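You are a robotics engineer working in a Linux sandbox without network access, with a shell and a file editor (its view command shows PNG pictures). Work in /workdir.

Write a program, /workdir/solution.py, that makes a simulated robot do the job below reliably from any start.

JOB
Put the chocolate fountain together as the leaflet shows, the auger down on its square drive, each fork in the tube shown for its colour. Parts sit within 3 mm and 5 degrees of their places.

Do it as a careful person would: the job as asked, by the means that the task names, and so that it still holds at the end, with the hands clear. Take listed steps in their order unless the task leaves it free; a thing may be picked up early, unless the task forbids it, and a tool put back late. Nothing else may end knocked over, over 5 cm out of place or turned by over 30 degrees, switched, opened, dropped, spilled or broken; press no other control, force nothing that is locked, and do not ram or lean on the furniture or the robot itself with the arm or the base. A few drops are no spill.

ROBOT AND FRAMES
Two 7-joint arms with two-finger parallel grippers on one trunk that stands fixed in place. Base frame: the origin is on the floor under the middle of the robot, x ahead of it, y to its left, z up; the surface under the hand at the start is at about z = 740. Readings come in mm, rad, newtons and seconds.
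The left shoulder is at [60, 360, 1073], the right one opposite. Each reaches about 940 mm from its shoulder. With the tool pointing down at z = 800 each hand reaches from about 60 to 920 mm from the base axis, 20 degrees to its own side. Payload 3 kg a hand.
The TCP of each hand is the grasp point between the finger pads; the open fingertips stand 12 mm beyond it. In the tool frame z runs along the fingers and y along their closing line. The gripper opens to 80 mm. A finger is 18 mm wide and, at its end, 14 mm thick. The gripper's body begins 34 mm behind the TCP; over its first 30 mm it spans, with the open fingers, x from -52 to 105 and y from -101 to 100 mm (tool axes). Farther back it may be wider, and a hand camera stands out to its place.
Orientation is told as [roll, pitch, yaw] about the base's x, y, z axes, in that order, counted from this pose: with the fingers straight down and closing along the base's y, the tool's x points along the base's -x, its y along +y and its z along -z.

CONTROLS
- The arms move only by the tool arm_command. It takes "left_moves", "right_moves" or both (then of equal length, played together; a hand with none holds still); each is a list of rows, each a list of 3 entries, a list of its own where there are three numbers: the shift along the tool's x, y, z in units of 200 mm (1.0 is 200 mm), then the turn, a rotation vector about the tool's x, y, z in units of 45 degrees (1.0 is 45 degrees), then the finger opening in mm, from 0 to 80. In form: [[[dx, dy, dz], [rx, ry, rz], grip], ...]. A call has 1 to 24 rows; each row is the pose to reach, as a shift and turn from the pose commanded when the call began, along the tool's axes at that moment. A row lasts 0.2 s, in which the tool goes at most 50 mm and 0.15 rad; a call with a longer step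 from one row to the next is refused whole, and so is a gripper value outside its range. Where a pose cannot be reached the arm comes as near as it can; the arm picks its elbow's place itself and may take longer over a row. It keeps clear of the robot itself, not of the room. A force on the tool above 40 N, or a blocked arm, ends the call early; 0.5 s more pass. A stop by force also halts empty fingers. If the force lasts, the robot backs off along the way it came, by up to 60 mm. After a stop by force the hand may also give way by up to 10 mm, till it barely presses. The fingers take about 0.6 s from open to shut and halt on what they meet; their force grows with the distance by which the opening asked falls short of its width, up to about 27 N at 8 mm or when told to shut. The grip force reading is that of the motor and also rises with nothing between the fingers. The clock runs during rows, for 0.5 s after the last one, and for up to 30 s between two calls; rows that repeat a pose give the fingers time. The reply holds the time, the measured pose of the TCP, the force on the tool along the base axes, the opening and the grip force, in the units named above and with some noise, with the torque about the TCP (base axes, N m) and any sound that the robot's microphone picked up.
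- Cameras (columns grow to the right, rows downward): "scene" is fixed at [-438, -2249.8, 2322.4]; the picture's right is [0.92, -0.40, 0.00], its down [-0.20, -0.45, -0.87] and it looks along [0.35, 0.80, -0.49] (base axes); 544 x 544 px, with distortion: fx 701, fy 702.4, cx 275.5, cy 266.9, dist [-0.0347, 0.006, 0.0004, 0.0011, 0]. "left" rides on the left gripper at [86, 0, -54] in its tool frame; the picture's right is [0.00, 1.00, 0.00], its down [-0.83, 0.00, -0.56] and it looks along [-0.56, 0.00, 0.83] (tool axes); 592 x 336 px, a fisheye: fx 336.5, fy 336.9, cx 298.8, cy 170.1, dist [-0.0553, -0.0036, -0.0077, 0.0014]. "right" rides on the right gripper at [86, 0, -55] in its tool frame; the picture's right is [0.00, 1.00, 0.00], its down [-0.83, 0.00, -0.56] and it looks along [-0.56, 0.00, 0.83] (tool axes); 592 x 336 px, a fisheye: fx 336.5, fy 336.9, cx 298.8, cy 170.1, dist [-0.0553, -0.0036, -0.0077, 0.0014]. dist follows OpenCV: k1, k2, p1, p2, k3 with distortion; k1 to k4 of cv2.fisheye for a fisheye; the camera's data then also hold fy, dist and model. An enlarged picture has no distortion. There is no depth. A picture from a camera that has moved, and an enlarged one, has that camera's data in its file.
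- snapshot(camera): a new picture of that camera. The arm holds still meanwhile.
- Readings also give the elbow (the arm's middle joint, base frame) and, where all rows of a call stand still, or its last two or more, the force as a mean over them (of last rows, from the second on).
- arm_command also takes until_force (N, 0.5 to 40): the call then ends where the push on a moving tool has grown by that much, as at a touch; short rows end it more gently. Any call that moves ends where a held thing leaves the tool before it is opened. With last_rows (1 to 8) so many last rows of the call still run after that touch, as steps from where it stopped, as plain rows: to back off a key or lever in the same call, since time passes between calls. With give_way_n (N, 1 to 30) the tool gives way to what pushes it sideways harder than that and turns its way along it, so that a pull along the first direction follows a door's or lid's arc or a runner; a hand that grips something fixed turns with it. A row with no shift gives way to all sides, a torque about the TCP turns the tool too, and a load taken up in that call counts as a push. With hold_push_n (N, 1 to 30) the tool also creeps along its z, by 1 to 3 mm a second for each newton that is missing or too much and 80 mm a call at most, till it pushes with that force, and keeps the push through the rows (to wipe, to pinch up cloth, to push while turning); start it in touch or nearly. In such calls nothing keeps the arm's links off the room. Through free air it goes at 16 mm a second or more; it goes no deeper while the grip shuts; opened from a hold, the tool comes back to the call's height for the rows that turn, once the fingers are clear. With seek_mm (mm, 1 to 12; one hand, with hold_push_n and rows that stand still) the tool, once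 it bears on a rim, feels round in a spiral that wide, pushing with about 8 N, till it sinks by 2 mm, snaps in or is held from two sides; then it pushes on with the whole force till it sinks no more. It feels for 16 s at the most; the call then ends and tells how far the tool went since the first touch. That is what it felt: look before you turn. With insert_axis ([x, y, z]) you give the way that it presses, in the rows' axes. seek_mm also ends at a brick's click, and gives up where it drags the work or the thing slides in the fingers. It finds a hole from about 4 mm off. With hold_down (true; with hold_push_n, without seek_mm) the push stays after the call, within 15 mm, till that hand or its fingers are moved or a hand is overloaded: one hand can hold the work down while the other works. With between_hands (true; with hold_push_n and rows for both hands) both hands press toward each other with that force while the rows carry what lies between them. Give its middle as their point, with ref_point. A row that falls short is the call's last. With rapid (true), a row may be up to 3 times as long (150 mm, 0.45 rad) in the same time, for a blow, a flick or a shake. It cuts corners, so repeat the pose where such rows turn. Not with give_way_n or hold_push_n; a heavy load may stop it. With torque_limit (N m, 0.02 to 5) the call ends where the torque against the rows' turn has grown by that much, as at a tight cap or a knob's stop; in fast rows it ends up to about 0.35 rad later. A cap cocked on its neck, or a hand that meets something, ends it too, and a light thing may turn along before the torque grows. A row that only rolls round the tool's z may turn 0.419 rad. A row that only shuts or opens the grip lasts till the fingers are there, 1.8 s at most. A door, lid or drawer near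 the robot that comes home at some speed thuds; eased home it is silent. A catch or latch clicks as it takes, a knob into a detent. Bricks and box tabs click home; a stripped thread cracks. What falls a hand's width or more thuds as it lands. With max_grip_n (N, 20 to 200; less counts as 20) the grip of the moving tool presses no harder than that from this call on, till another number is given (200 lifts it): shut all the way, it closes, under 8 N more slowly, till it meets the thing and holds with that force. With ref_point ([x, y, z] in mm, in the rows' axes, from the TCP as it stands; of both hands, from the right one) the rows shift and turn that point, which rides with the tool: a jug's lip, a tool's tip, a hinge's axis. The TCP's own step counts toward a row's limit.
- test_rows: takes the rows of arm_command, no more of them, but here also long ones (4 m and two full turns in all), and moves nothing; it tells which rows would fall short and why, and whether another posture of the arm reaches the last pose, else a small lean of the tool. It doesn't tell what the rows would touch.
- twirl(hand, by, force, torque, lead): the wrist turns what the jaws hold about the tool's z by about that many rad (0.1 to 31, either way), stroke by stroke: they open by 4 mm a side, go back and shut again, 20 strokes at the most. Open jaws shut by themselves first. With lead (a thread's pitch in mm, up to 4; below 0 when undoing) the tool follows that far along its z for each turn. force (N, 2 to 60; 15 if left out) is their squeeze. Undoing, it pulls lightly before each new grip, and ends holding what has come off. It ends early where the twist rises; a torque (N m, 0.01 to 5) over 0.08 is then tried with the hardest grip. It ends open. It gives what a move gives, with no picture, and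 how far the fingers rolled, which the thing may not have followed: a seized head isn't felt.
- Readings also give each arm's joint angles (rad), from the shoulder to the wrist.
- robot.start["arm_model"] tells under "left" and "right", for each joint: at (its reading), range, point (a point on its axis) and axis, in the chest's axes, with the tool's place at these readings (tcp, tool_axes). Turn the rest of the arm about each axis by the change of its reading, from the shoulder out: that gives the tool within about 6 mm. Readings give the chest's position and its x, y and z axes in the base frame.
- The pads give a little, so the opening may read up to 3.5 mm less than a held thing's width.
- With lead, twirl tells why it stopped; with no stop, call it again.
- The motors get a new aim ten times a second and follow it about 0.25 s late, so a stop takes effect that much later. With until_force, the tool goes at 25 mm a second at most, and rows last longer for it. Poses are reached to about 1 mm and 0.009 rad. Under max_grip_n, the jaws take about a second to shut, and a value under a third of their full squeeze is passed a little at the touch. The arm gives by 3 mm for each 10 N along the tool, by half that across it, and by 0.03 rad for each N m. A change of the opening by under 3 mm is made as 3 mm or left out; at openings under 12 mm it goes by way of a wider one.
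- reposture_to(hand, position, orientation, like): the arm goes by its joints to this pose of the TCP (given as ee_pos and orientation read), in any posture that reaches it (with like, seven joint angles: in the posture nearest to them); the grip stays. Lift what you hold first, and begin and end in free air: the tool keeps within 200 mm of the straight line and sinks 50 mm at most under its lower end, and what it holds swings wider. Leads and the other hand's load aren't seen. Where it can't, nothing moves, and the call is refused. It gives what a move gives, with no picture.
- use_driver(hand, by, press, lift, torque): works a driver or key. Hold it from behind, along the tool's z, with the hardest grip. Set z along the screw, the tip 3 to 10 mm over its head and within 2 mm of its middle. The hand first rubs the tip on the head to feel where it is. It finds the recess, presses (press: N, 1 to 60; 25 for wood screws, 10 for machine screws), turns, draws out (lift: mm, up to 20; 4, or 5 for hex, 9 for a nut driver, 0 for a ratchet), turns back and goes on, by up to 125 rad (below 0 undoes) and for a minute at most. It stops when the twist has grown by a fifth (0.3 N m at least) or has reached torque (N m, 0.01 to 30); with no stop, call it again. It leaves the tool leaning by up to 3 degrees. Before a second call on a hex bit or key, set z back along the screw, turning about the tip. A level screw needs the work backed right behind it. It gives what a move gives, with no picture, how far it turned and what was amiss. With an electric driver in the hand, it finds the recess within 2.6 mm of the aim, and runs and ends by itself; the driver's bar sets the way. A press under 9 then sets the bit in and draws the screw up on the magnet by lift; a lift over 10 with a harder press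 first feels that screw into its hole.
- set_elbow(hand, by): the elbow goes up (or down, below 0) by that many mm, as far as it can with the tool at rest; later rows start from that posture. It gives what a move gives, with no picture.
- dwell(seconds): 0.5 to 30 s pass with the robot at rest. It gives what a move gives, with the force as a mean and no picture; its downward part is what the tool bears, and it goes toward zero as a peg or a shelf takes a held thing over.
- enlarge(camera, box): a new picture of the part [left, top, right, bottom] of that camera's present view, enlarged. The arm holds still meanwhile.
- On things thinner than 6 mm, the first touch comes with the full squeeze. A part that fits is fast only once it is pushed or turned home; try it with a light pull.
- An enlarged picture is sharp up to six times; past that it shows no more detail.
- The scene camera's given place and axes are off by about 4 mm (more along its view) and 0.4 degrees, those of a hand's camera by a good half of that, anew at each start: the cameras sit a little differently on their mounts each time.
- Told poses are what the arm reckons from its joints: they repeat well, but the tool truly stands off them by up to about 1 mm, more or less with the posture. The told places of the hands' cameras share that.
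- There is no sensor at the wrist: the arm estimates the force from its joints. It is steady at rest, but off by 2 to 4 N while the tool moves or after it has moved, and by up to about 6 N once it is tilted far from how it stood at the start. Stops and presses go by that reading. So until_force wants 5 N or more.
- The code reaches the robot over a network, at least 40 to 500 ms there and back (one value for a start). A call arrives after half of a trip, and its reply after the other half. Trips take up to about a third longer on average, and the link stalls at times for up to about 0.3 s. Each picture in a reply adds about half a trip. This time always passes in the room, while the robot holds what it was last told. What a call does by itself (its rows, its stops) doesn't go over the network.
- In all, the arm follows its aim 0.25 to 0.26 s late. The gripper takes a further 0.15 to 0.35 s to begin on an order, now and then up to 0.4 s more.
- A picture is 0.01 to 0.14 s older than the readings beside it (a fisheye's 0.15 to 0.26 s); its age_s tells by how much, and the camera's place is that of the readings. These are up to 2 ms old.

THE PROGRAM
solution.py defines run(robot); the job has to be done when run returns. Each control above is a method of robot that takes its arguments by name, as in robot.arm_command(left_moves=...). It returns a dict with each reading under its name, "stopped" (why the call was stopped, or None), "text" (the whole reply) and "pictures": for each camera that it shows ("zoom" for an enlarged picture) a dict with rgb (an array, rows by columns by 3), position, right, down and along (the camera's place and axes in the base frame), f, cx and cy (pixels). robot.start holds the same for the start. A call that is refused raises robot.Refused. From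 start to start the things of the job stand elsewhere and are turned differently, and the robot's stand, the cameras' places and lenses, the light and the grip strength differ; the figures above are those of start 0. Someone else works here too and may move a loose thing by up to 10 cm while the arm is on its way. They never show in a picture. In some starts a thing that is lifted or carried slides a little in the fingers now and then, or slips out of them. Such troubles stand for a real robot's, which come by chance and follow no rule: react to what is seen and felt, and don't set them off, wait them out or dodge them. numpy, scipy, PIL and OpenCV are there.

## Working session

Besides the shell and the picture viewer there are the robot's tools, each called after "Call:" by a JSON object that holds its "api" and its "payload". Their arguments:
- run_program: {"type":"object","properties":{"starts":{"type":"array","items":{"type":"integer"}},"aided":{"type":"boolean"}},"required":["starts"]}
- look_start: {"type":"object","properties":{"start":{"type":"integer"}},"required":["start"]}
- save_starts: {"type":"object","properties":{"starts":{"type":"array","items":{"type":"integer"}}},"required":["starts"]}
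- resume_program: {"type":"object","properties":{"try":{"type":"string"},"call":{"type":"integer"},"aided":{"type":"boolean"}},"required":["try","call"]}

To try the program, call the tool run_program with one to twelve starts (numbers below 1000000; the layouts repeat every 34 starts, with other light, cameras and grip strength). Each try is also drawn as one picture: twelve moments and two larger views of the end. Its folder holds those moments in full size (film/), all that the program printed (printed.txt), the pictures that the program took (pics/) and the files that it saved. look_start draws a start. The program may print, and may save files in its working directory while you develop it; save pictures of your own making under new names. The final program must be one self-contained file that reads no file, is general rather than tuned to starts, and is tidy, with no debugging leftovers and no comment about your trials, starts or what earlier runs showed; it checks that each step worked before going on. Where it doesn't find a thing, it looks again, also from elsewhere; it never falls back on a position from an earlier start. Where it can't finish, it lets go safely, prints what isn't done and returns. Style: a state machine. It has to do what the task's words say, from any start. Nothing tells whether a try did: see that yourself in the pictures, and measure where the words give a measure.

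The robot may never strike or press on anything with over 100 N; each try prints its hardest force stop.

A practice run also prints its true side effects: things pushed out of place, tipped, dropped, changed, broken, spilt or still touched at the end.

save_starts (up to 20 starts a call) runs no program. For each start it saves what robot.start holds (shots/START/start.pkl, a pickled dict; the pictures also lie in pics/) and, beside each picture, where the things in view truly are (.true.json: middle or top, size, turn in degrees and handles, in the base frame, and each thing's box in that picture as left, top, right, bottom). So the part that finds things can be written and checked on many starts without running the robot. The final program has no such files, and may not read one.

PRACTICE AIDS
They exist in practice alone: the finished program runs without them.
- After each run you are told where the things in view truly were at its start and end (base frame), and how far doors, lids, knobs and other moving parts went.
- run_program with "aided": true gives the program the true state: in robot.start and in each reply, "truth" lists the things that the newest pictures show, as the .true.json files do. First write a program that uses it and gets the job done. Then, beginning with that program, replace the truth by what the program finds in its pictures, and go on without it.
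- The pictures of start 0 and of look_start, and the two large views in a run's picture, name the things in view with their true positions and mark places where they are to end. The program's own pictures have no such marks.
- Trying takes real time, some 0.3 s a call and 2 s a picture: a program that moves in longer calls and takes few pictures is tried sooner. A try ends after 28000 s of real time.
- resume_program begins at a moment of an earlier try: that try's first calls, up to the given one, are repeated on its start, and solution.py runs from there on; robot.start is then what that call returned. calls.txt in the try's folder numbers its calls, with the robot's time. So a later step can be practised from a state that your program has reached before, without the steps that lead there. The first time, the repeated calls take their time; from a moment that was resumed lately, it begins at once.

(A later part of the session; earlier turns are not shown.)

Call:
{"api": "run_program", "payload": {"starts": [2,8,16,18,23,24,25,26,27,30,32,1], "aided": true}}

```text
start 2: the program ran to its end; ended at 1230 s after 674 calls; force stops 0; side effects: none; picture: runs/026_start2/film.png
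truly, at the start (base frame, mm): fountain base middle [583.0, 9.0, 797.0], turned -100.0 degrees; fountain basin middle [664.0, 275.0, 760.0], turned -104.0 degrees; riser tube middle [791.0, -152.0, 774.0], turned 4.0 degrees; large tier middle [567.0, 496.0, 758.0], turned 146.0 degrees; riser tube middle [530.0, -353.0, 774.0], turned -86.0 degrees; medium tier middle [799.0, 480.0, 757.0], turned 70.0 degrees; riser tube middle [496.0, -195.0, 774.0], turned 69.0 degrees; small tier middle [769.0, 87.0, 756.0], turned -31.0 degrees; fountain crown middle [804.0, -36.0, 756.0], turned -113.0 degrees; auger middle [896.0, 292.0, 850.0], turned -92.0 degrees; dipping fork middle [676.0, -229.0, 760.0], turned -80.0 degrees; dipping fork middle [664.0, -158.0, 760.0], turned -80.0 degrees; dipping fork middle [682.0, -264.0, 760.0], turned -80.0 degrees; dipping fork middle [670.0, -194.0, 760.0], turned -80.0 degrees; fork rest middle [661.0, -213.0, 749.0], turned -80.0 degrees; side wall middle [623.0, -495.0, 776.0], turned -90.0 degrees
truly, at the end (base frame, mm): fountain base middle [583.0, 9.0, 797.0], turned -100.0 degrees; fountain basin middle [591.0, 41.0, 845.0], turned -126.0 degrees; riser tube middle [592.0, 41.0, 931.0], turned 26.0 degrees; large tier middle [591.0, 41.0, 879.0], turned 47.0 degrees; riser tube middle [592.0, 41.0, 987.0], turned -35.0 degrees; medium tier middle [592.0, 42.0, 936.0], turned -13.0 degrees; riser tube middle [591.0, 41.0, 876.0], turned 92.0 degrees; small tier middle [592.0, 41.0, 993.0], turned -121.0 degrees; fountain crown middle [592.0, 41.0, 1025.0], turned 51.0 degrees; auger middle [590.0, 41.0, 941.0], turned 164.0 degrees; dipping fork middle [511.0, -72.0, 832.0], turned -40.0 degrees; dipping fork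 middle [549.0, -80.0, 832.0], turned -40.0 degrees; dipping fork middle [587.0, -86.0, 832.0], turned -40.0 degrees; dipping fork middle [624.0, -92.0, 832.0], turned -10.0 degrees; door slab middle [581.0, -495.0, 774.0], turned -90.0 degrees; side wall middle [623.0, -495.0, 776.0], turned -90.0 degrees
END progress 13 troubles {7: 1} calls 674 cpu 69 t 1229.6

start 8: the program ran to its end; ended at 1081 s after 723 calls; force stops 0; side effects: none; picture: runs/026_start8/film.png
truly, at the start (base frame, mm): fountain base middle [643.0, 21.0, 797.0], turned -97.0 degrees; fountain basin middle [617.0, 256.0, 760.0], turned -90.0 degrees; riser tube middle [689.0, -372.0, 774.0], turned -95.0 degrees; large tier middle [650.0, 469.0, 758.0], turned 2.0 degrees; riser tube middle [802.0, 53.0, 774.0], turned -4.0 degrees; medium tier middle [823.0, 396.0, 757.0], turned -118.0 degrees; riser tube middle [787.0, -334.0, 774.0], turned 15.0 degrees; small tier middle [798.0, 170.0, 756.0], turned -94.0 degrees; fountain crown middle [938.0, -240.0, 756.0], turned -76.0 degrees; auger middle [775.0, 269.0, 850.0], turned -121.0 degrees; dipping fork middle [567.0, -224.0, 760.0], turned -57.0 degrees; dipping fork middle [528.0, -163.0, 760.0], turned -57.0 degrees; dipping fork middle [587.0, -254.0, 760.0], turned -57.0 degrees; dipping fork middle [547.0, -194.0, 760.0], turned -57.0 degrees; fork rest middle [547.0, -215.0, 749.0], turned -57.0 degrees; door slab middle [581.0, -495.0, 774.0], turned -90.0 degrees
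truly, at the end (base frame, mm): fountain base middle [643.0, 21.0, 797.0], turned -97.0 degrees; fountain basin middle [649.0, 54.0, 845.0], turned -112.0 degrees; riser tube middle [650.0, 53.0, 987.0], turned 18.0 degrees; large tier middle [649.0, 54.0, 879.0], turned -65.0 degrees; riser tube middle [649.0, 53.0, 876.0], turned 110.0 degrees; medium tier middle [648.0, 53.0, 936.0], turned 130.0 degrees; riser tube middle [649.0, 53.0, 931.0], turned 46.0 degrees; small tier middle [650.0, 53.0, 993.0], turned 153.0 degrees; fountain crown middle [650.0, 53.0, 1025.0], turned -152.0 degrees; auger middle [648.0, 54.0, 941.0], turned -100.0 degrees; dipping fork middle [577.0, -65.0, 832.0], turned -7.0 degrees; dipping fork middle [614.0, -69.0, 832.0], turned -7.0 degrees; dipping fork middle [652.0, -73.0, 832.0], turned -7.0 degrees; dipping fork middle [689.0, -79.0, 832.0], turned -6.0 degrees; door slab middle [581.0, -495.0, 774.0], turned -90.0 degrees; side wall middle [623.0, -495.0, 776.0], turned -90.0 degrees
END progress 13 troubles {} calls 723 cpu 68 t 1081.3

start 16: the program ran to its end; ended at 1059 s after 642 calls; force stops 0; side effects: none; picture: runs/026_start16/film.png
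truly, at the start (base frame, mm): fountain base middle [641.0, -3.0, 797.0], turned -88.0 degrees; fountain basin middle [564.0, 244.0, 760.0], turned 169.0 degrees; riser tube middle [810.0, -71.0, 774.0], turned 119.0 degrees; large tier middle [533.0, 455.0, 758.0], turned -10.0 degrees; riser tube middle [812.0, -346.0, 774.0], turned 92.0 degrees; medium tier middle [915.0, 472.0, 757.0], turned -103.0 degrees; riser tube middle [629.0, -359.0, 774.0], turned 64.0 degrees; small tier middle [789.0, 208.0, 756.0], turned 0.0 degrees; fountain crown middle [847.0, -244.0, 756.0], turned 67.0 degrees; auger middle [775.0, 349.0, 850.0], turned -68.0 degrees; dipping fork middle [699.0, -249.0, 760.0], turned -97.0 degrees; dipping fork middle [708.0, -177.0, 760.0], turned -97.0 degrees; dipping fork middle [695.0, -284.0, 760.0], turned -97.0 degrees; dipping fork middle [704.0, -213.0, 760.0], turned -97.0 degrees; fork rest middle [690.0, -229.0, 749.0], turned -97.0 degrees; narrow pot middle [775.0, 349.0, 777.0], turned -68.0 degrees
truly, at the end (base frame, mm): fountain base middle [641.0, -3.0, 797.0], turned -88.0 degrees; fountain basin middle [641.0, 30.0, 845.0], turned 155.0 degrees; riser tube middle [641.0, 30.0, 876.0], turned -8.0 degrees; large tier middle [642.0, 30.0, 879.0], turned -63.0 degrees; riser tube middle [641.0, 29.0, 987.0], turned 129.0 degrees; medium tier middle [641.0, 31.0, 936.0], turned -28.0 degrees; riser tube middle [641.0, 30.0, 931.0], turned 154.0 degrees; small tier middle [641.0, 29.0, 993.0], turned -9.0 degrees; fountain crown middle [641.0, 29.0, 1025.0], turned 97.0 degrees; auger middle [641.0, 30.0, 941.0], turned -92.0 degrees; dipping fork middle [589.0, -97.0, 832.0], turned -38.0 degrees; dipping fork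 middle [708.0, -177.0, 760.0], turned -97.0 degrees; dipping fork middle [665.0, -95.0, 832.0], turned -28.0 degrees; dipping fork middle [418.0, -53.0, 746.0], turned 120.0 degrees; door slab middle [581.0, -495.0, 774.0], turned -90.0 degrees; side wall middle [623.0, -495.0, 776.0], turned -90.0 degrees
END progress 11 troubles {11: 8} calls 642 cpu 62 t 1059.1

start 18: the program ran to its end; ended at 223 s after 134 calls; force stops 9, the hardest at 52 N; side effects: none; picture: runs/026_start18/film.png
truly, at the start (base frame, mm): fountain base middle [577.0, -19.0, 797.0], turned -19.0 degrees; fountain basin middle [551.0, 243.0, 760.0], turned -87.0 degrees; riser tube middle [775.0, -88.0, 774.0], turned 138.0 degrees; large tier middle [546.0, 447.0, 758.0], turned 67.0 degrees; riser tube middle [441.0, -283.0, 774.0], turned 150.0 degrees; medium tier middle [844.0, 402.0, 757.0], turned 59.0 degrees; riser tube middle [856.0, -230.0, 774.0], turned -12.0 degrees; small tier middle [739.0, 184.0, 756.0], turned -20.0 degrees; fountain crown middle [778.0, 43.0, 756.0], turned 85.0 degrees; auger middle [763.0, 279.0, 850.0], turned -89.0 degrees; dipping fork middle [643.0, -257.0, 760.0], turned -79.0 degrees; dipping fork middle [629.0, -187.0, 760.0], turned -79.0 degrees; dipping fork middle [650.0, -293.0, 760.0], turned -79.0 degrees; dipping fork middle [636.0, -222.0, 760.0], turned -79.0 degrees; narrow pot middle [763.0, 279.0, 777.0], turned -89.0 degrees; fork rest middle [628.0, -242.0, 749.0], turned -79.0 degrees
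truly, at the end (base frame, mm): fountain base middle [387.0, 72.0, 797.0], turned 2.0 degrees; fountain basin middle [544.0, 261.0, 760.0], turned -99.0 degrees; riser tube middle [775.0, -88.0, 774.0], turned 138.0 degrees; large tier middle [546.0, 447.0, 758.0], turned 67.0 degrees; riser tube middle [441.0, -283.0, 774.0], turned 150.0 degrees; medium tier middle [844.0, 402.0, 757.0], turned 59.0 degrees; riser tube middle [856.0, -230.0, 774.0], turned -12.0 degrees; small tier middle [739.0, 184.0, 756.0], turned -20.0 degrees; fountain crown middle [362.0, 30.0, 850.0], turned -78.0 degrees; auger middle [763.0, 279.0, 850.0], turned -89.0 degrees; dipping fork middle [643.0, -257.0, 760.0], turned -79.0 degrees; dipping fork middle [629.0, -187.0, 760.0], turned -79.0 degrees; dipping fork middle [650.0, -293.0, 760.0], turned -79.0 degrees; dipping fork middle [636.0, -222.0, 760.0], turned -79.0 degrees; door slab middle [531.0, -495.0, 774.0], turned -90.0 degrees; side wall middle [573.0, -495.0, 776.0], turned -90.0 degrees
END progress 0 troubles {0: 8} calls 134 cpu 27 t 222.9

start 23: the program ran to its end; ended at 1234 s after 717 calls; force stops 0; side effects: none; picture: runs/026_start23/film.png
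truly, at the start (base frame, mm): fountain base middle [602.0, 32.0, 797.0], turned -179.0 degrees; fountain basin middle [591.0, 281.0, 760.0], turned -93.0 degrees; riser tube middle [803.0, -104.0, 774.0], turned 86.0 degrees; large tier middle [583.0, 490.0, 758.0], turned -159.0 degrees; riser tube middle [870.0, -268.0, 774.0], turned 51.0 degrees; medium tier middle [797.0, 414.0, 757.0], turned 30.0 degrees; riser tube middle [692.0, -318.0, 774.0], turned 13.0 degrees; small tier middle [795.0, 173.0, 756.0], turned 169.0 degrees; fountain crown middle [806.0, 19.0, 756.0], turned -59.0 degrees; auger middle [896.0, 280.0, 850.0], turned -99.0 degrees; dipping fork middle [689.0, -177.0, 760.0], turned -61.0 degrees; dipping fork middle [653.0, -115.0, 760.0], turned -61.0 degrees; dipping fork middle [706.0, -209.0, 760.0], turned -61.0 degrees; dipping fork middle [671.0, -146.0, 760.0], turned -61.0 degrees; fork rest middle [669.0, -168.0, 749.0], turned -61.0 degrees; side wall middle [623.0, -495.0, 776.0], turned -90.0 degrees
truly, at the end (base frame, mm): fountain base middle [602.0, 32.0, 797.0], turned -179.0 degrees; fountain basin middle [635.0, 31.0, 845.0], turned -116.0 degrees; riser tube middle [635.0, 31.0, 876.0], turned 101.0 degrees; large tier middle [636.0, 31.0, 879.0], turned 111.0 degrees; riser tube middle [635.0, 30.0, 987.0], turned -91.0 degrees; medium tier middle [636.0, 31.0, 936.0], turned -8.0 degrees; riser tube middle [635.0, 30.0, 931.0], turned 104.0 degrees; small tier middle [635.0, 30.0, 993.0], turned 154.0 degrees; fountain crown middle [636.0, 30.0, 1025.0], turned 144.0 degrees; auger middle [635.0, 31.0, 941.0], turned -89.0 degrees; dipping fork middle [509.0, 86.0, 832.0], turned -88.0 degrees; dipping fork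 middle [508.0, 48.0, 832.0], turned -89.0 degrees; dipping fork middle [509.0, 9.0, 832.0], turned -89.0 degrees; dipping fork middle [511.0, -29.0, 832.0], turned -89.0 degrees; door slab middle [581.0, -495.0, 774.0], turned -90.0 degrees; side wall middle [623.0, -495.0, 776.0], turned -90.0 degrees
END progress 13 troubles {} calls 717 cpu 69 t 1233.8

start 24: the program ran to its end; ended at 1324 s after 853 calls; force stops 0; side effects: pressed on window sash2 with the arm or base; picture: runs/026_start24/film.png
truly, at the start (base frame, mm): fountain base middle [629.0, -5.0, 797.0], turned -87.0 degrees; fountain basin middle [660.0, 255.0, 760.0], turned -90.0 degrees; riser tube middle [532.0, -252.0, 774.0], turned 153.0 degrees; large tier middle [537.0, 449.0, 758.0], turned -107.0 degrees; riser tube middle [953.0, -264.0, 774.0], turned 147.0 degrees; medium tier middle [787.0, 437.0, 757.0], turned 156.0 degrees; riser tube middle [697.0, -340.0, 774.0], turned -161.0 degrees; small tier middle [825.0, 196.0, 756.0], turned -93.0 degrees; fountain crown middle [817.0, 42.0, 756.0], turned -101.0 degrees; auger middle [865.0, 291.0, 850.0], turned -65.0 degrees; dipping fork middle [673.0, -235.0, 760.0], turned -92.0 degrees; dipping fork middle [675.0, -163.0, 760.0], turned -92.0 degrees; dipping fork middle [671.0, -271.0, 760.0], turned -92.0 degrees; dipping fork middle [674.0, -199.0, 760.0], turned -92.0 degrees; fork rest middle [661.0, -217.0, 749.0], turned -92.0 degrees; narrow pot middle [865.0, 291.0, 777.0], turned -65.0 degrees
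truly, at the end (base frame, mm): fountain base middle [629.0, -5.0, 797.0], turned -87.0 degrees; fountain basin middle [628.0, 28.0, 845.0], turned -113.0 degrees; large tier middle [628.0, 27.0, 879.0], turned -144.0 degrees; riser tube middle [629.0, 28.0, 987.0], turned 56.0 degrees; medium tier middle [629.0, 28.0, 936.0], turned 118.0 degrees; small tier middle [629.0, 28.0, 993.0], turned -154.0 degrees; fountain crown middle [629.0, 28.0, 1025.0], turned 48.0 degrees; auger middle [628.0, 28.0, 941.0], turned -85.0 degrees; dipping fork middle [578.0, -101.0, 832.0], turned -37.0 degrees; dipping fork middle [709.0, -174.0, 760.0], turned -113.0 degrees; dipping fork middle [654.0, -96.0, 832.0], turned 54.0 degrees; dipping fork middle [560.0, -181.0, 753.0], turned -87.0 degrees; door slab middle [581.0, -495.0, 774.0], turned -90.0 degrees; side wall middle [623.0, -495.0, 776.0], turned -90.0 degrees
END progress 11 troubles {7: 1, 11: 8} calls 853 cpu 117 t 1324.2

start 25: the program ran to its end; ended at 1338 s after 806 calls; force stops 1, the hardest at 40 N; side effects: none; picture: runs/026_start25/film.png
truly, at the start (base frame, mm): fountain base middle [541.0, -48.0, 797.0], turned -178.0 degrees; fountain basin middle [529.0, 248.0, 760.0], turned -116.0 degrees; riser tube middle [757.0, 82.0, 774.0], turned 64.0 degrees; large tier middle [497.0, 471.0, 758.0], turned -179.0 degrees; riser tube middle [429.0, -291.0, 774.0], turned 81.0 degrees; medium tier middle [835.0, 440.0, 757.0], turned -14.0 degrees; riser tube middle [912.0, -294.0, 774.0], turned 150.0 degrees; small tier middle [769.0, 186.0, 756.0], turned -87.0 degrees; fountain crown middle [745.0, -54.0, 756.0], turned 101.0 degrees; auger middle [704.0, 285.0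, 850.0], turned -94.0 degrees; dipping fork middle [617.0, -243.0, 760.0], turned -90.0 degrees; dipping fork middle [617.0, -171.0, 760.0], turned -90.0 degrees; dipping fork middle [617.0, -279.0, 760.0], turned -90.0 degrees; dipping fork middle [617.0, -207.0, 760.0], turned -90.0 degrees; fork rest middle [605.0, -225.0, 749.0], turned -90.0 degrees; side wall middle [573.0, -495.0, 776.0], turned -90.0 degrees
truly, at the end (base frame, mm): fountain base middle [541.0, -48.0, 797.0], turned -178.0 degrees; fountain basin middle [574.0, -48.0, 845.0], turned -135.0 degrees; large tier middle [575.0, -49.0, 879.0], turned 97.0 degrees; medium tier middle [575.0, -49.0, 936.0], turned -59.0 degrees; riser tube middle [574.0, -49.0, 987.0], turned 1.0 degrees; small tier middle [574.0, -50.0, 993.0], turned -112.0 degrees; fountain crown middle [574.0, -49.0, 1025.0], turned -170.0 degrees; auger middle [574.0, -48.0, 941.0], turned -87.0 degrees; dipping fork middle [447.0, 4.0, 832.0], turned -88.0 degrees; dipping fork middle [370.0, -229.0, 746.0], turned -165.0 degrees; dipping fork middle [449.0, -71.0, 832.0], turned -88.0 degrees; dipping fork middle [451.0, -109.0, 832.0], turned -88.0 degrees; door slab middle [531.0, -495.0, 774.0], turned -90.0 degrees; side wall middle [573.0, -495.0, 776.0], turned -90.0 degrees; side wall middle [615.0, -495.0, 776.0], turned -90.0 degrees
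END progress 12 troubles {12: 8} calls 806 cpu 101 t 1338.4

start 26: the program ran to its end; ended at 1051 s after 546 calls; force stops 0; side effects: pressed on window sash2 with the arm or base; picture: runs/026_start26/film.png
truly, at the start (base frame, mm): fountain base middle [523.0, 50.0, 797.0], turned 150.0 degrees; fountain basin middle [633.0, 319.0, 760.0], turned -93.0 degrees; riser tube middle [809.0, 106.0, 774.0], turned -50.0 degrees; large tier middle [647.0, 530.0, 758.0], turned 97.0 degrees; riser tube middle [827.0, -132.0, 774.0], turned 149.0 degrees; medium tier middle [933.0, 505.0, 757.0], turned -83.0 degrees; riser tube middle [712.0, -112.0, 774.0], turned 97.0 degrees; small tier middle [802.0, 217.0, 756.0], turned -170.0 degrees; fountain crown middle [721.0, 60.0, 756.0], turned -15.0 degrees; auger middle [857.0, 367.0, 850.0], turned -81.0 degrees; dipping fork middle [532.0, -214.0, 760.0], turned -116.0 degrees; dipping fork middle [564.0, -149.0, 760.0], turned -116.0 degrees; dipping fork middle [516.0, -246.0, 760.0], turned -116.0 degrees; dipping fork middle [548.0, -181.0, 760.0], turned -116.0 degrees; fork rest middle [529.0, -192.0, 749.0], turned -116.0 degrees
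truly, at the end (base frame, mm): fountain base middle [523.0, 50.0, 797.0], turned 150.0 degrees; fountain basin middle [551.0, 33.0, 845.0], turned -111.0 degrees; large tier middle [552.0, 34.0, 879.0], turned 15.0 degrees; riser tube middle [551.0, 33.0, 987.0], turned 172.0 degrees; medium tier middle [552.0, 33.0, 936.0], turned 21.0 degrees; small tier middle [551.0, 33.0, 993.0], turned 167.0 degrees; fountain crown middle [418.0, -474.0, 756.0], turned 105.0 degrees; auger middle [551.0, 33.0, 941.0], turned -116.0 degrees; dipping fork middle [532.0, -214.0, 760.0], turned -116.0 degrees; dipping fork middle [564.0, -149.0, 760.0], turned -116.0 degrees; dipping fork middle [516.0, -246.0, 760.0], turned -116.0 degrees; dipping fork middle [548.0, -181.0, 760.0], turned -116.0 degrees; door slab middle [581.0, -445.0, 774.0], turned -90.0 degrees; side wall middle [623.0, -445.0, 776.0], turned -90.0 degrees
END progress 8 troubles {8: 8} calls 546 cpu 68 t 1050.4

start 27: the program ran to its end; ended at 934 s after 480 calls; force stops 0; side effects: none; picture: runs/026_start27/film.png
truly, at the start (base frame, mm): fountain base middle [498.0, 102.0, 797.0], turned 132.0 degrees; fountain basin middle [616.0, 375.0, 760.0], turned -80.0 degrees; riser tube middle [802.0, 8.0, 774.0], turned -131.0 degrees; large tier middle [547.0, 611.0, 758.0], turned -47.0 degrees; riser tube middle [513.0, -93.0, 774.0], turned -172.0 degrees; medium tier middle [928.0, 569.0, 757.0], turned -74.0 degrees; riser tube middle [805.0, -140.0, 774.0], turned -128.0 degrees; small tier middle [821.0, 323.0, 756.0], turned -100.0 degrees; fountain crown middle [706.0, 68.0, 756.0], turned -64.0 degrees; auger middle [834.0, 446.0, 850.0], turned -92.0 degrees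; dipping fork middle [664.0, -169.0, 760.0], turned -85.0 degrees; dipping fork middle [659.0, -97.0, 760.0], turned -85.0 degrees; dipping fork middle [667.0, -205.0, 760.0], turned -85.0 degrees; dipping fork middle [661.0, -133.0, 760.0], turned -85.0 degrees; door slab middle [581.0, -395.0, 774.0], turned -90.0 degrees; side wall middle [623.0, -395.0, 776.0], turned -90.0 degrees
truly, at the end (base frame, mm): fountain base middle [498.0, 102.0, 797.0], turned 132.0 degrees; fountain basin middle [519.0, 77.0, 845.0], turned -107.0 degrees; riser tube middle [518.0, 76.0, 932.0], turned 12.0 degrees; large tier middle [518.0, 76.0, 879.0], turned -152.0 degrees; riser tube middle [518.0, 77.0, 876.0], turned 173.0 degrees; medium tier middle [928.0, 569.0, 757.0], turned -74.0 degrees; riser tube middle [805.0, -140.0, 774.0], turned -128.0 degrees; small tier middle [821.0, 323.0, 756.0], turned -100.0 degrees; fountain crown middle [706.0, 68.0, 756.0], turned -64.0 degrees; auger middle [834.0, 446.0, 850.0], turned -92.0 degrees; dipping fork middle [664.0, -169.0, 760.0], turned -85.0 degrees; dipping fork middle [659.0, -97.0, 760.0], turned -85.0 degrees; dipping fork middle [667.0, -205.0, 760.0], turned -85.0 degrees; dipping fork middle [661.0, -133.0, 760.0], turned -85.0 degrees; door slab middle [581.0, -395.0, 774.0], turned -90.0 degrees; side wall middle [623.0, -395.0, 776.0], turned -90.0 degrees
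END progress 4 troubles {4: 8} calls 480 cpu 149 t 934.2

start 30: the program ran to its end; ended at 1165 s after 729 calls; force stops 0; side effects: none; picture: runs/026_start30/film.png
truly, at the start (base frame, mm): fountain base middle [641.0, 55.0, 797.0], turned -92.0 degrees; fountain basin middle [437.0, 304.0, 760.0], turned 78.0 degrees; riser tube middle [651.0, 236.0, 774.0], turned -149.0 degrees; large tier middle [597.0, 529.0, 758.0], turned -78.0 degrees; riser tube middle [639.0, -312.0, 774.0], turned 165.0 degrees; medium tier middle [832.0, 493.0, 757.0], turned -134.0 degrees; riser tube middle [751.0, -296.0, 774.0], turned 126.0 degrees; small tier middle [747.0, 264.0, 756.0], turned -97.0 degrees; fountain crown middle [816.0, 142.0, 756.0], turned -58.0 degrees; auger middle [721.0, 366.0, 850.0], turned -86.0 degrees; dipping fork middle [675.0, -177.0, 760.0], turned -91.0 degrees; dipping fork middle [676.0, -105.0, 760.0], turned -91.0 degrees; dipping fork middle [674.0, -213.0, 760.0], turned -91.0 degrees; dipping fork middle [675.0, -141.0, 760.0], turned -91.0 degrees; fork rest middle [663.0, -159.0, 749.0], turned -91.0 degrees; narrow pot middle [721.0, 366.0, 777.0], turned -86.0 degrees
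truly, at the end (base frame, mm): fountain base middle [641.0, 55.0, 797.0], turned -92.0 degrees; fountain basin middle [643.0, 88.0, 845.0], turned 63.0 degrees; riser tube middle [644.0, 87.0, 876.0], turned 114.0 degrees; large tier middle [644.0, 87.0, 879.0], turned -153.0 degrees; riser tube middle [644.0, 87.0, 987.0], turned 45.0 degrees; medium tier middle [644.0, 88.0, 936.0], turned 106.0 degrees; riser tube middle [644.0, 88.0, 931.0], turned -129.0 degrees; small tier middle [644.0, 87.0, 993.0], turned -7.0 degrees; fountain crown middle [644.0, 87.0, 1025.0], turned 150.0 degrees; auger middle [643.0, 88.0, 941.0], turned -87.0 degrees; dipping fork middle [582.0, -37.0, 832.0], turned -2.0 degrees; dipping fork middle [621.0, -37.0, 832.0], turned 110.0 degrees; dipping fork middle [657.0, -38.0, 832.0], turned -2.0 degrees; dipping fork middle [695.0, -40.0, 832.0], turned -22.0 degrees; door slab middle [581.0, -445.0, 774.0], turned -90.0 degrees; side wall middle [623.0, -445.0, 776.0], turned -90.0 degrees
END progress 13 troubles {0: 1, 11: 1} calls 729 cpu 82 t 1164.8

start 32: the program ran to its end; ended at 1208 s after 750 calls; force stops 0; side effects: none; picture: runs/026_start32/film.png
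truly, at the start (base frame, mm): fountain base middle [576.0, 36.0, 797.0], turned -96.0 degrees; fountain basin middle [474.0, 312.0, 760.0], turned -77.0 degrees; riser tube middle [680.0, -289.0, 774.0], turned 74.0 degrees; large tier middle [643.0, 559.0, 758.0], turned -125.0 degrees; riser tube middle [715.0, -150.0, 774.0], turned 175.0 degrees; medium tier middle [883.0, 505.0, 757.0], turned -161.0 degrees; riser tube middle [756.0, -242.0, 774.0], turned -25.0 degrees; small tier middle [709.0, 228.0, 756.0], turned -73.0 degrees; fountain crown middle [736.0, 71.0, 756.0], turned -35.0 degrees; auger middle [763.0, 372.0, 850.0], turned -78.0 degrees; dipping fork middle [515.0, -213.0, 760.0], turned -68.0 degrees; dipping fork middle [489.0, -146.0, 760.0], turned -68.0 degrees; dipping fork middle [529.0, -247.0, 760.0], turned -68.0 degrees; dipping fork middle [502.0, -180.0, 760.0], turned -68.0 degrees; fork rest middle [498.0, -201.0, 749.0], turned -68.0 degrees; side wall middle [573.0, -445.0, 776.0], turned -90.0 degrees
truly, at the end (base frame, mm): fountain base middle [576.0, 36.0, 797.0], turned -96.0 degrees; fountain basin middle [581.0, 68.0, 845.0], turned -101.0 degrees; riser tube middle [580.0, 66.0, 987.0], turned 75.0 degrees; large tier middle [580.0, 66.0, 879.0], turned 134.0 degrees; medium tier middle [580.0, 67.0, 936.0], turned -38.0 degrees; riser tube middle [580.0, 67.0, 931.0], turned 5.0 degrees; small tier middle [581.0, 66.0, 993.0], turned -115.0 degrees; fountain crown middle [580.0, 67.0, 1025.0], turned 75.0 degrees; auger middle [580.0, 68.0, 941.0], turned -102.0 degrees; dipping fork middle [509.0, -51.0, 832.0], turned -7.0 degrees; dipping fork middle [547.0, -55.0, 832.0], turned -21.0 degrees; dipping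 fork middle [585.0, -59.0, 832.0], turned -6.0 degrees; dipping fork middle [624.0, -64.0, 832.0], turned -6.0 degrees; door slab middle [531.0, -445.0, 774.0], turned -90.0 degrees; side wall middle [573.0, -445.0, 776.0], turned -90.0 degrees; side wall middle [615.0, -445.0, 776.0], turned -90.0 degrees
END progress 13 troubles {6: 1} calls 750 cpu 90 t 1207.8

start 1: the program ran to its end; ended at 1200 s after 673 calls; force stops 0; side effects: none; picture: runs/026_start1/film.png
truly, at the start (base frame, mm): fountain base middle [607.0, 2.0, 797.0], turned 90.0 degrees; fountain basin middle [635.0, 239.0, 760.0], turned -90.0 degrees; riser tube middle [543.0, -381.0, 774.0], turned 33.0 degrees; large tier middle [563.0, 469.0, 758.0], turned 170.0 degrees; riser tube middle [918.0, -289.0, 774.0], turned 9.0 degrees; medium tier middle [807.0, 507.0, 757.0], turned 56.0 degrees; riser tube middle [406.0, -112.0, 774.0], turned -132.0 degrees; small tier middle [815.0, 351.0, 756.0], turned -179.0 degrees; fountain crown middle [781.0, -56.0, 756.0], turned 34.0 degrees; auger middle [817.0, 205.0, 850.0], turned -77.0 degrees; dipping fork middle [683.0, -244.0, 760.0], turned -119.0 degrees; dipping fork middle [719.0, -181.0, 760.0], turned -119.0 degrees; dipping fork middle [666.0, -275.0, 760.0], turned -119.0 degrees; dipping fork middle [701.0, -212.0, 760.0], turned -119.0 degrees; fork rest middle [682.0, -222.0, 749.0], turned -119.0 degrees; gable wall middle [707.0, -495.0, 796.0], turned -90.0 degrees
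truly, at the end (base frame, mm): fountain base middle [607.0, 2.0, 797.0], turned 90.0 degrees; fountain basin middle [606.0, -30.0, 845.0], turned -112.0 degrees; riser tube middle [606.0, -31.0, 931.0], turned 63.0 degrees; large tier middle [607.0, -30.0, 879.0], turned 88.0 degrees; riser tube middle [607.0, -31.0, 987.0], turned -133.0 degrees; medium tier middle [607.0, -31.0, 936.0], turned -56.0 degrees; riser tube middle [607.0, -30.0, 876.0], turned -132.0 degrees; small tier middle [607.0, -30.0, 993.0], turned 147.0 degrees; fountain crown middle [607.0, -31.0, 1025.0], turned -79.0 degrees; auger middle [606.0, -31.0, 941.0], turned -85.0 degrees; dipping fork middle [662.0, 96.0, 832.0], turned -180.0 degrees; dipping fork middle [624.0, 96.0, 832.0], turned -172.0 degrees; dipping fork middle [587.0, 95.0, 832.0], turned -179.0 degrees; dipping fork middle [548.0, 95.0, 832.0], turned -180.0 degrees; door slab middle [581.0, -495.0, 774.0], turned -90.0 degrees; side wall middle [623.0, -495.0, 776.0], turned -90.0 degrees
END progress 13 troubles {} calls 673 cpu 68 t 1200.1
```

```bash
cd /workdir; ls; ls runs | tail -20; wc -l src/*.py; cat dev/s1.sh; cat dev/wrap.py
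```

```text
__pycache__
dev
old
pics
runs
shots
solution.py
src
src_v1
start0
v
025_start14
025_start16
025_start2
025_start23
025_start24
025_start26
025_start29
025_start8
026_start1
026_start16
026_start18
026_start2
026_start23
026_start24
026_start25
026_start26
026_start27
026_start30
026_start32
026_start8
    98 src/a_head.py
   268 src/b_geom.py
   325 src/c_view.py
   179 src/d_survey.py
   225 src/e_space.py
   272 src/f_plan.py
   153 src/g_rig.py
   516 src/h_job.py
  2036 total
#!/bin/bash
python dev/sum.py $1_start$2 ${3:-190} 2>&1 | awk -v s="== $1_start$2" '/^==/{p=($0==s)} p' | uniq | head -${4:-70}


# ======================= DEV WRAPPER =======================
import pickle, time as _time, sys as _sys, traceback
np.set_printoptions(suppress=True, precision=1, linewidth=200)
_N={'fountain base':'base','fountain basin':'basin','riser tube':'riser','large tier':'large','medium tier':'medium','small tier':'small','fountain crown':'crown','auger':'auger','narrow pot':'pot','dipping fork':'fork'}
class _D: calls=0; truth=[]; recs=[]; job=None; state=''; pend=[]; t0=_time.process_time(); w0=_time.time()
class _Proxy:
    def __init__(s,r): s._r=r; s.start=r.start; s.Refused=r.Refused
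    def __getattr__(s,n):
        f=getattr(s._r,n)
        def g(**k):
            if _time.time()-_D.w0>globals().get('_WALL',3000) or _D.calls>2500: raise KeyError('dev limit')
            _flush(); r=f(**k); _D.calls+=1
            if n in('snapshot','enlarge'):
                _D.truth=r.get('truth',[])
                for p in r['pictures'].values(): p['n']=_D.calls; p['truth']=_D.truth
            elif r.get('stopped') and ('until_force' not in k or 'left the' in r['stopped'] or max(norm(np.array(r[h+'_contact_force'])) for h in HANDS)>16 or 'above' in r['stopped'] or 'back' in r['stopped']): print('   STOP',_D.calls,r['stopped'][:110],[r[h+'_ee_pos'] for h in HANDS if h+'_moves' in k])
            snd=[l for l in r.get('text','').split('\n') if 'sound' in l.lower() or 'thud' in l.lower() or 'heard' in l.lower()]
            if snd: print('   SOUND',_D.calls,snd)
            return r
        return g
def _true_top(th,T):
    k={'spigot':None,'tube':None,'knob':'auger','handle':'fork'}.get(th.kind,th.kind); out=[]
    for t in T:
        kk=_N.get(t['name']); c=np.array(t['centre'],float)
        if kk=='base':
            ax=c-32*heading(t['yaw']); ax[2]=840
            if k=='base': out.append((ax,t))
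            if th.kind=='tube': out+=[(ax+turned(t['yaw'])@np.r_[p,-6],t) for p in TUBE_PLACES]
        elif kk==k or (th.kind=='spigot' and kk in('basin','riser')):
            H=KINDS[kk].height if kk else 0
            if kk: out.append((c+(10*UP if kk=='basin' else H/2*th.up),t))
    return min(out,key=lambda o:norm(o[0]-th.top),default=(None,None))
_fit=fit
def fit(view,thing,*a,**k):
    f=_fit(view,thing,*a,**k); _D.pend.append((view,thing,f,_D.state)); return f
def _flush():
    P,_D.pend=_D.pend,[]
    for kind in dict.fromkeys('tier' if p[1].kind in TIERS else p[1].kind for p in P):
        Q=[p for p in P if ('tier' if p[1].kind in TIERS else p[1].kind)==kind]
        view,th,f,st=max(Q,key=lambda p:p[2].score); tt,t=_true_top(f.thing,view.picture.get('truth',[]))
        s=f"   fit#{view.picture['n']} {f.thing.name} {f.score:.2f} d{f.thing.top-th.top} up{np.degrees(f.thing.up[:2]) if not f.thing.lying else round(bearing(f.thing.up),1)}"
        if len(Q)>1: s+=' 2nd %.2f'%sorted(p[2].score for p in Q)[-2]
        if tt is not None: s+=f" ERR{f.thing.top-tt} tilt{t['tilt']}"+(f" dyaw{wrap(bearing(f.thing.axes[:,0])-t['yaw']):.1f}" if kind in('base','auger') else '')
        print(s)
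        _D.recs.append(dict(n=view.picture['n'],state=st,pic={k:v for k,v in view.picture.items() if k!='rgb'},tcp=view.tcp,tool=view.tool,place=view.place,cam=view.axes,opening=getattr(view,'opening',80),
            guess=(th.kind,th.top,th.axes),found=(f.thing.kind,f.thing.top,f.thing.axes),score=f.score))
_view=Rig._view
def _v(self,hand,picture):
    v=_view(self,hand,picture); v.opening=self.opening(hand); picture['hand']=hand; picture['mount']=self.mount[hand]; return v
Rig._view=_v
def _swivel(rig,h):
    tcp,R=rig.frame(h); W=arm_state(h,rig.pose(h))[0]; w=W[0,:3]*8/9+W[1,:3]/9; line=unit(w-shoulder(h)); ab=unit(UP-line*line[2]); e=np.array(rig.reply[h+'_elbow'])-shoulder(h)
    return np.degrees(np.arctan2(dot(e,np.cross(line,ab)),dot(e,ab)))
_locate=locate; _V=[]
def locate(views,lead,scene):
    t0=_time.process_time(); f=_locate(views,lead,scene); _D.pend=[]; T=[t for v in views for t in v.picture.get('truth',[]) if _N.get(t['name'])==lead.kind]
    t=min(T,key=lambda t:norm(f.thing.middle-t['centre']),default=None)
    print(f"    locate#{views[0].picture['n']} {lead.name} lead{lead.middle} -> {f.score:.2f} {f.thing.middle} tilt {f.thing.tilt:.0f}"+(f" ERR{f.thing.middle-t['centre']} tilt{t['tilt']}" if t else '')+f" cpu {_time.process_time()-t0:.0f}")
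    P=lambda t:(t.kind,t.top,t.axes,t.colour)
    _V.append(dict(views=[dict(n=v.picture['n'],pic={k:x for k,x in v.picture.items() if k!='rgb'},tcp=v.tcp,tool=v.tool,opening=v.opening) for v in views],lead=P(lead),known=[P(t) for t in scene.things()],found=P(f.thing),score=f.score)); pickle.dump(_V,open('locs.pkl','wb'))
    return f
def _wrap_state(name):
    f=getattr(Job,name)
    def g(self):
        _flush(); _D.state=name; e=self.errand
        if name!='choose': print(f"[{_D.calls} t{self.rig.reply['time']:.0f}] {name}"+(f" {e.purpose} {e.thing.name} {e.hand} {e.score:.0f} pick{e.pick} drop{e.drop}" if name=='take' else ''))
        try: return f(self)
        finally:
            _flush()
            if name=='resurvey' and self.leads and self.scene.missing(): print('    leads',[l.middle.round().astype(int).tolist() for l in self.leads])
            if name=='survey': print('   ',self.scene.base and (self.scene.base.top[:2],round(bearing(self.scene.base.axes[:,0]))),' '.join(f'{t.colour or t.kind}{t.top[:2].round().astype(int)}' for t in self.scene.loose))
            if name=='calibrate': print('   mounts',{h:np.round(m,2).tolist() for h,m in self.rig.mount.items()},self.scene.base.top,bearing(self.scene.base.axes[:,0]),'left',self.scene.room.left,'edge',self.scene.room.edge,'far',self.scene.room.far)
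    g.__name__=name; setattr(Job,name,g)
import inspect as _i
for _n,_f in list(vars(Job).items()):
    if callable(_f) and _f.__code__.co_argcount==1 and _n not in('run','progress','carry_on','look_over') and not _n.startswith('_'): _wrap_state(_n)
_ld=Job.let_down
def _let(self,hand,target,yaw,height,force=8.0):
    h=_ld(self,hand,target,yaw,height,force); print(f"   down#{_D.calls} high {h:.1f} foot-off {(self.rig.held(hand).foot-self.errand.target.foot)[:2]} yaw {yaw:.0f} F{self.rig.reply[hand+'_contact_force']}"); return h
Job.let_down=_let
_go=Rig.go
def _g(self,hand,goal,pace=40.0):
    _go(self,hand,goal,pace); e=effort(goal-self.pose(hand)); sw=_swivel(self,hand)
    if e>6 or abs(sw)>20: print(f"   go#{_D.calls} {hand} {goal} off {e:.1f} swivel {sw:.0f} slack {arm_state(hand,goal)[1]:.0f} q{np.round(self.reply[hand+'_joint angles'],2).tolist()}")
Rig.go=_g
def run(robot):
    out=_sys.stdout; _sys.stdout=open('log.txt','w',buffering=1)
    try:
        _D.job=Job(_Proxy(robot)); _D.job.MOST_TROUBLES=globals().get('_MOST',Job.MOST_TROUBLES); _D.job.run()
    except Exception: traceback.print_exc(file=_sys.stdout)
    finally:
        _flush(); pickle.dump(_D.recs,open('recs.pkl','wb')); j=_D.job
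        _sys.stdout.close(); _sys.stdout=out
        print('END progress',j.progress(),'troubles',dict(j.troubles),'calls',_D.calls,'cpu',round(_time.process_time()-_D.t0),'t',j.rig.reply['time'])
```

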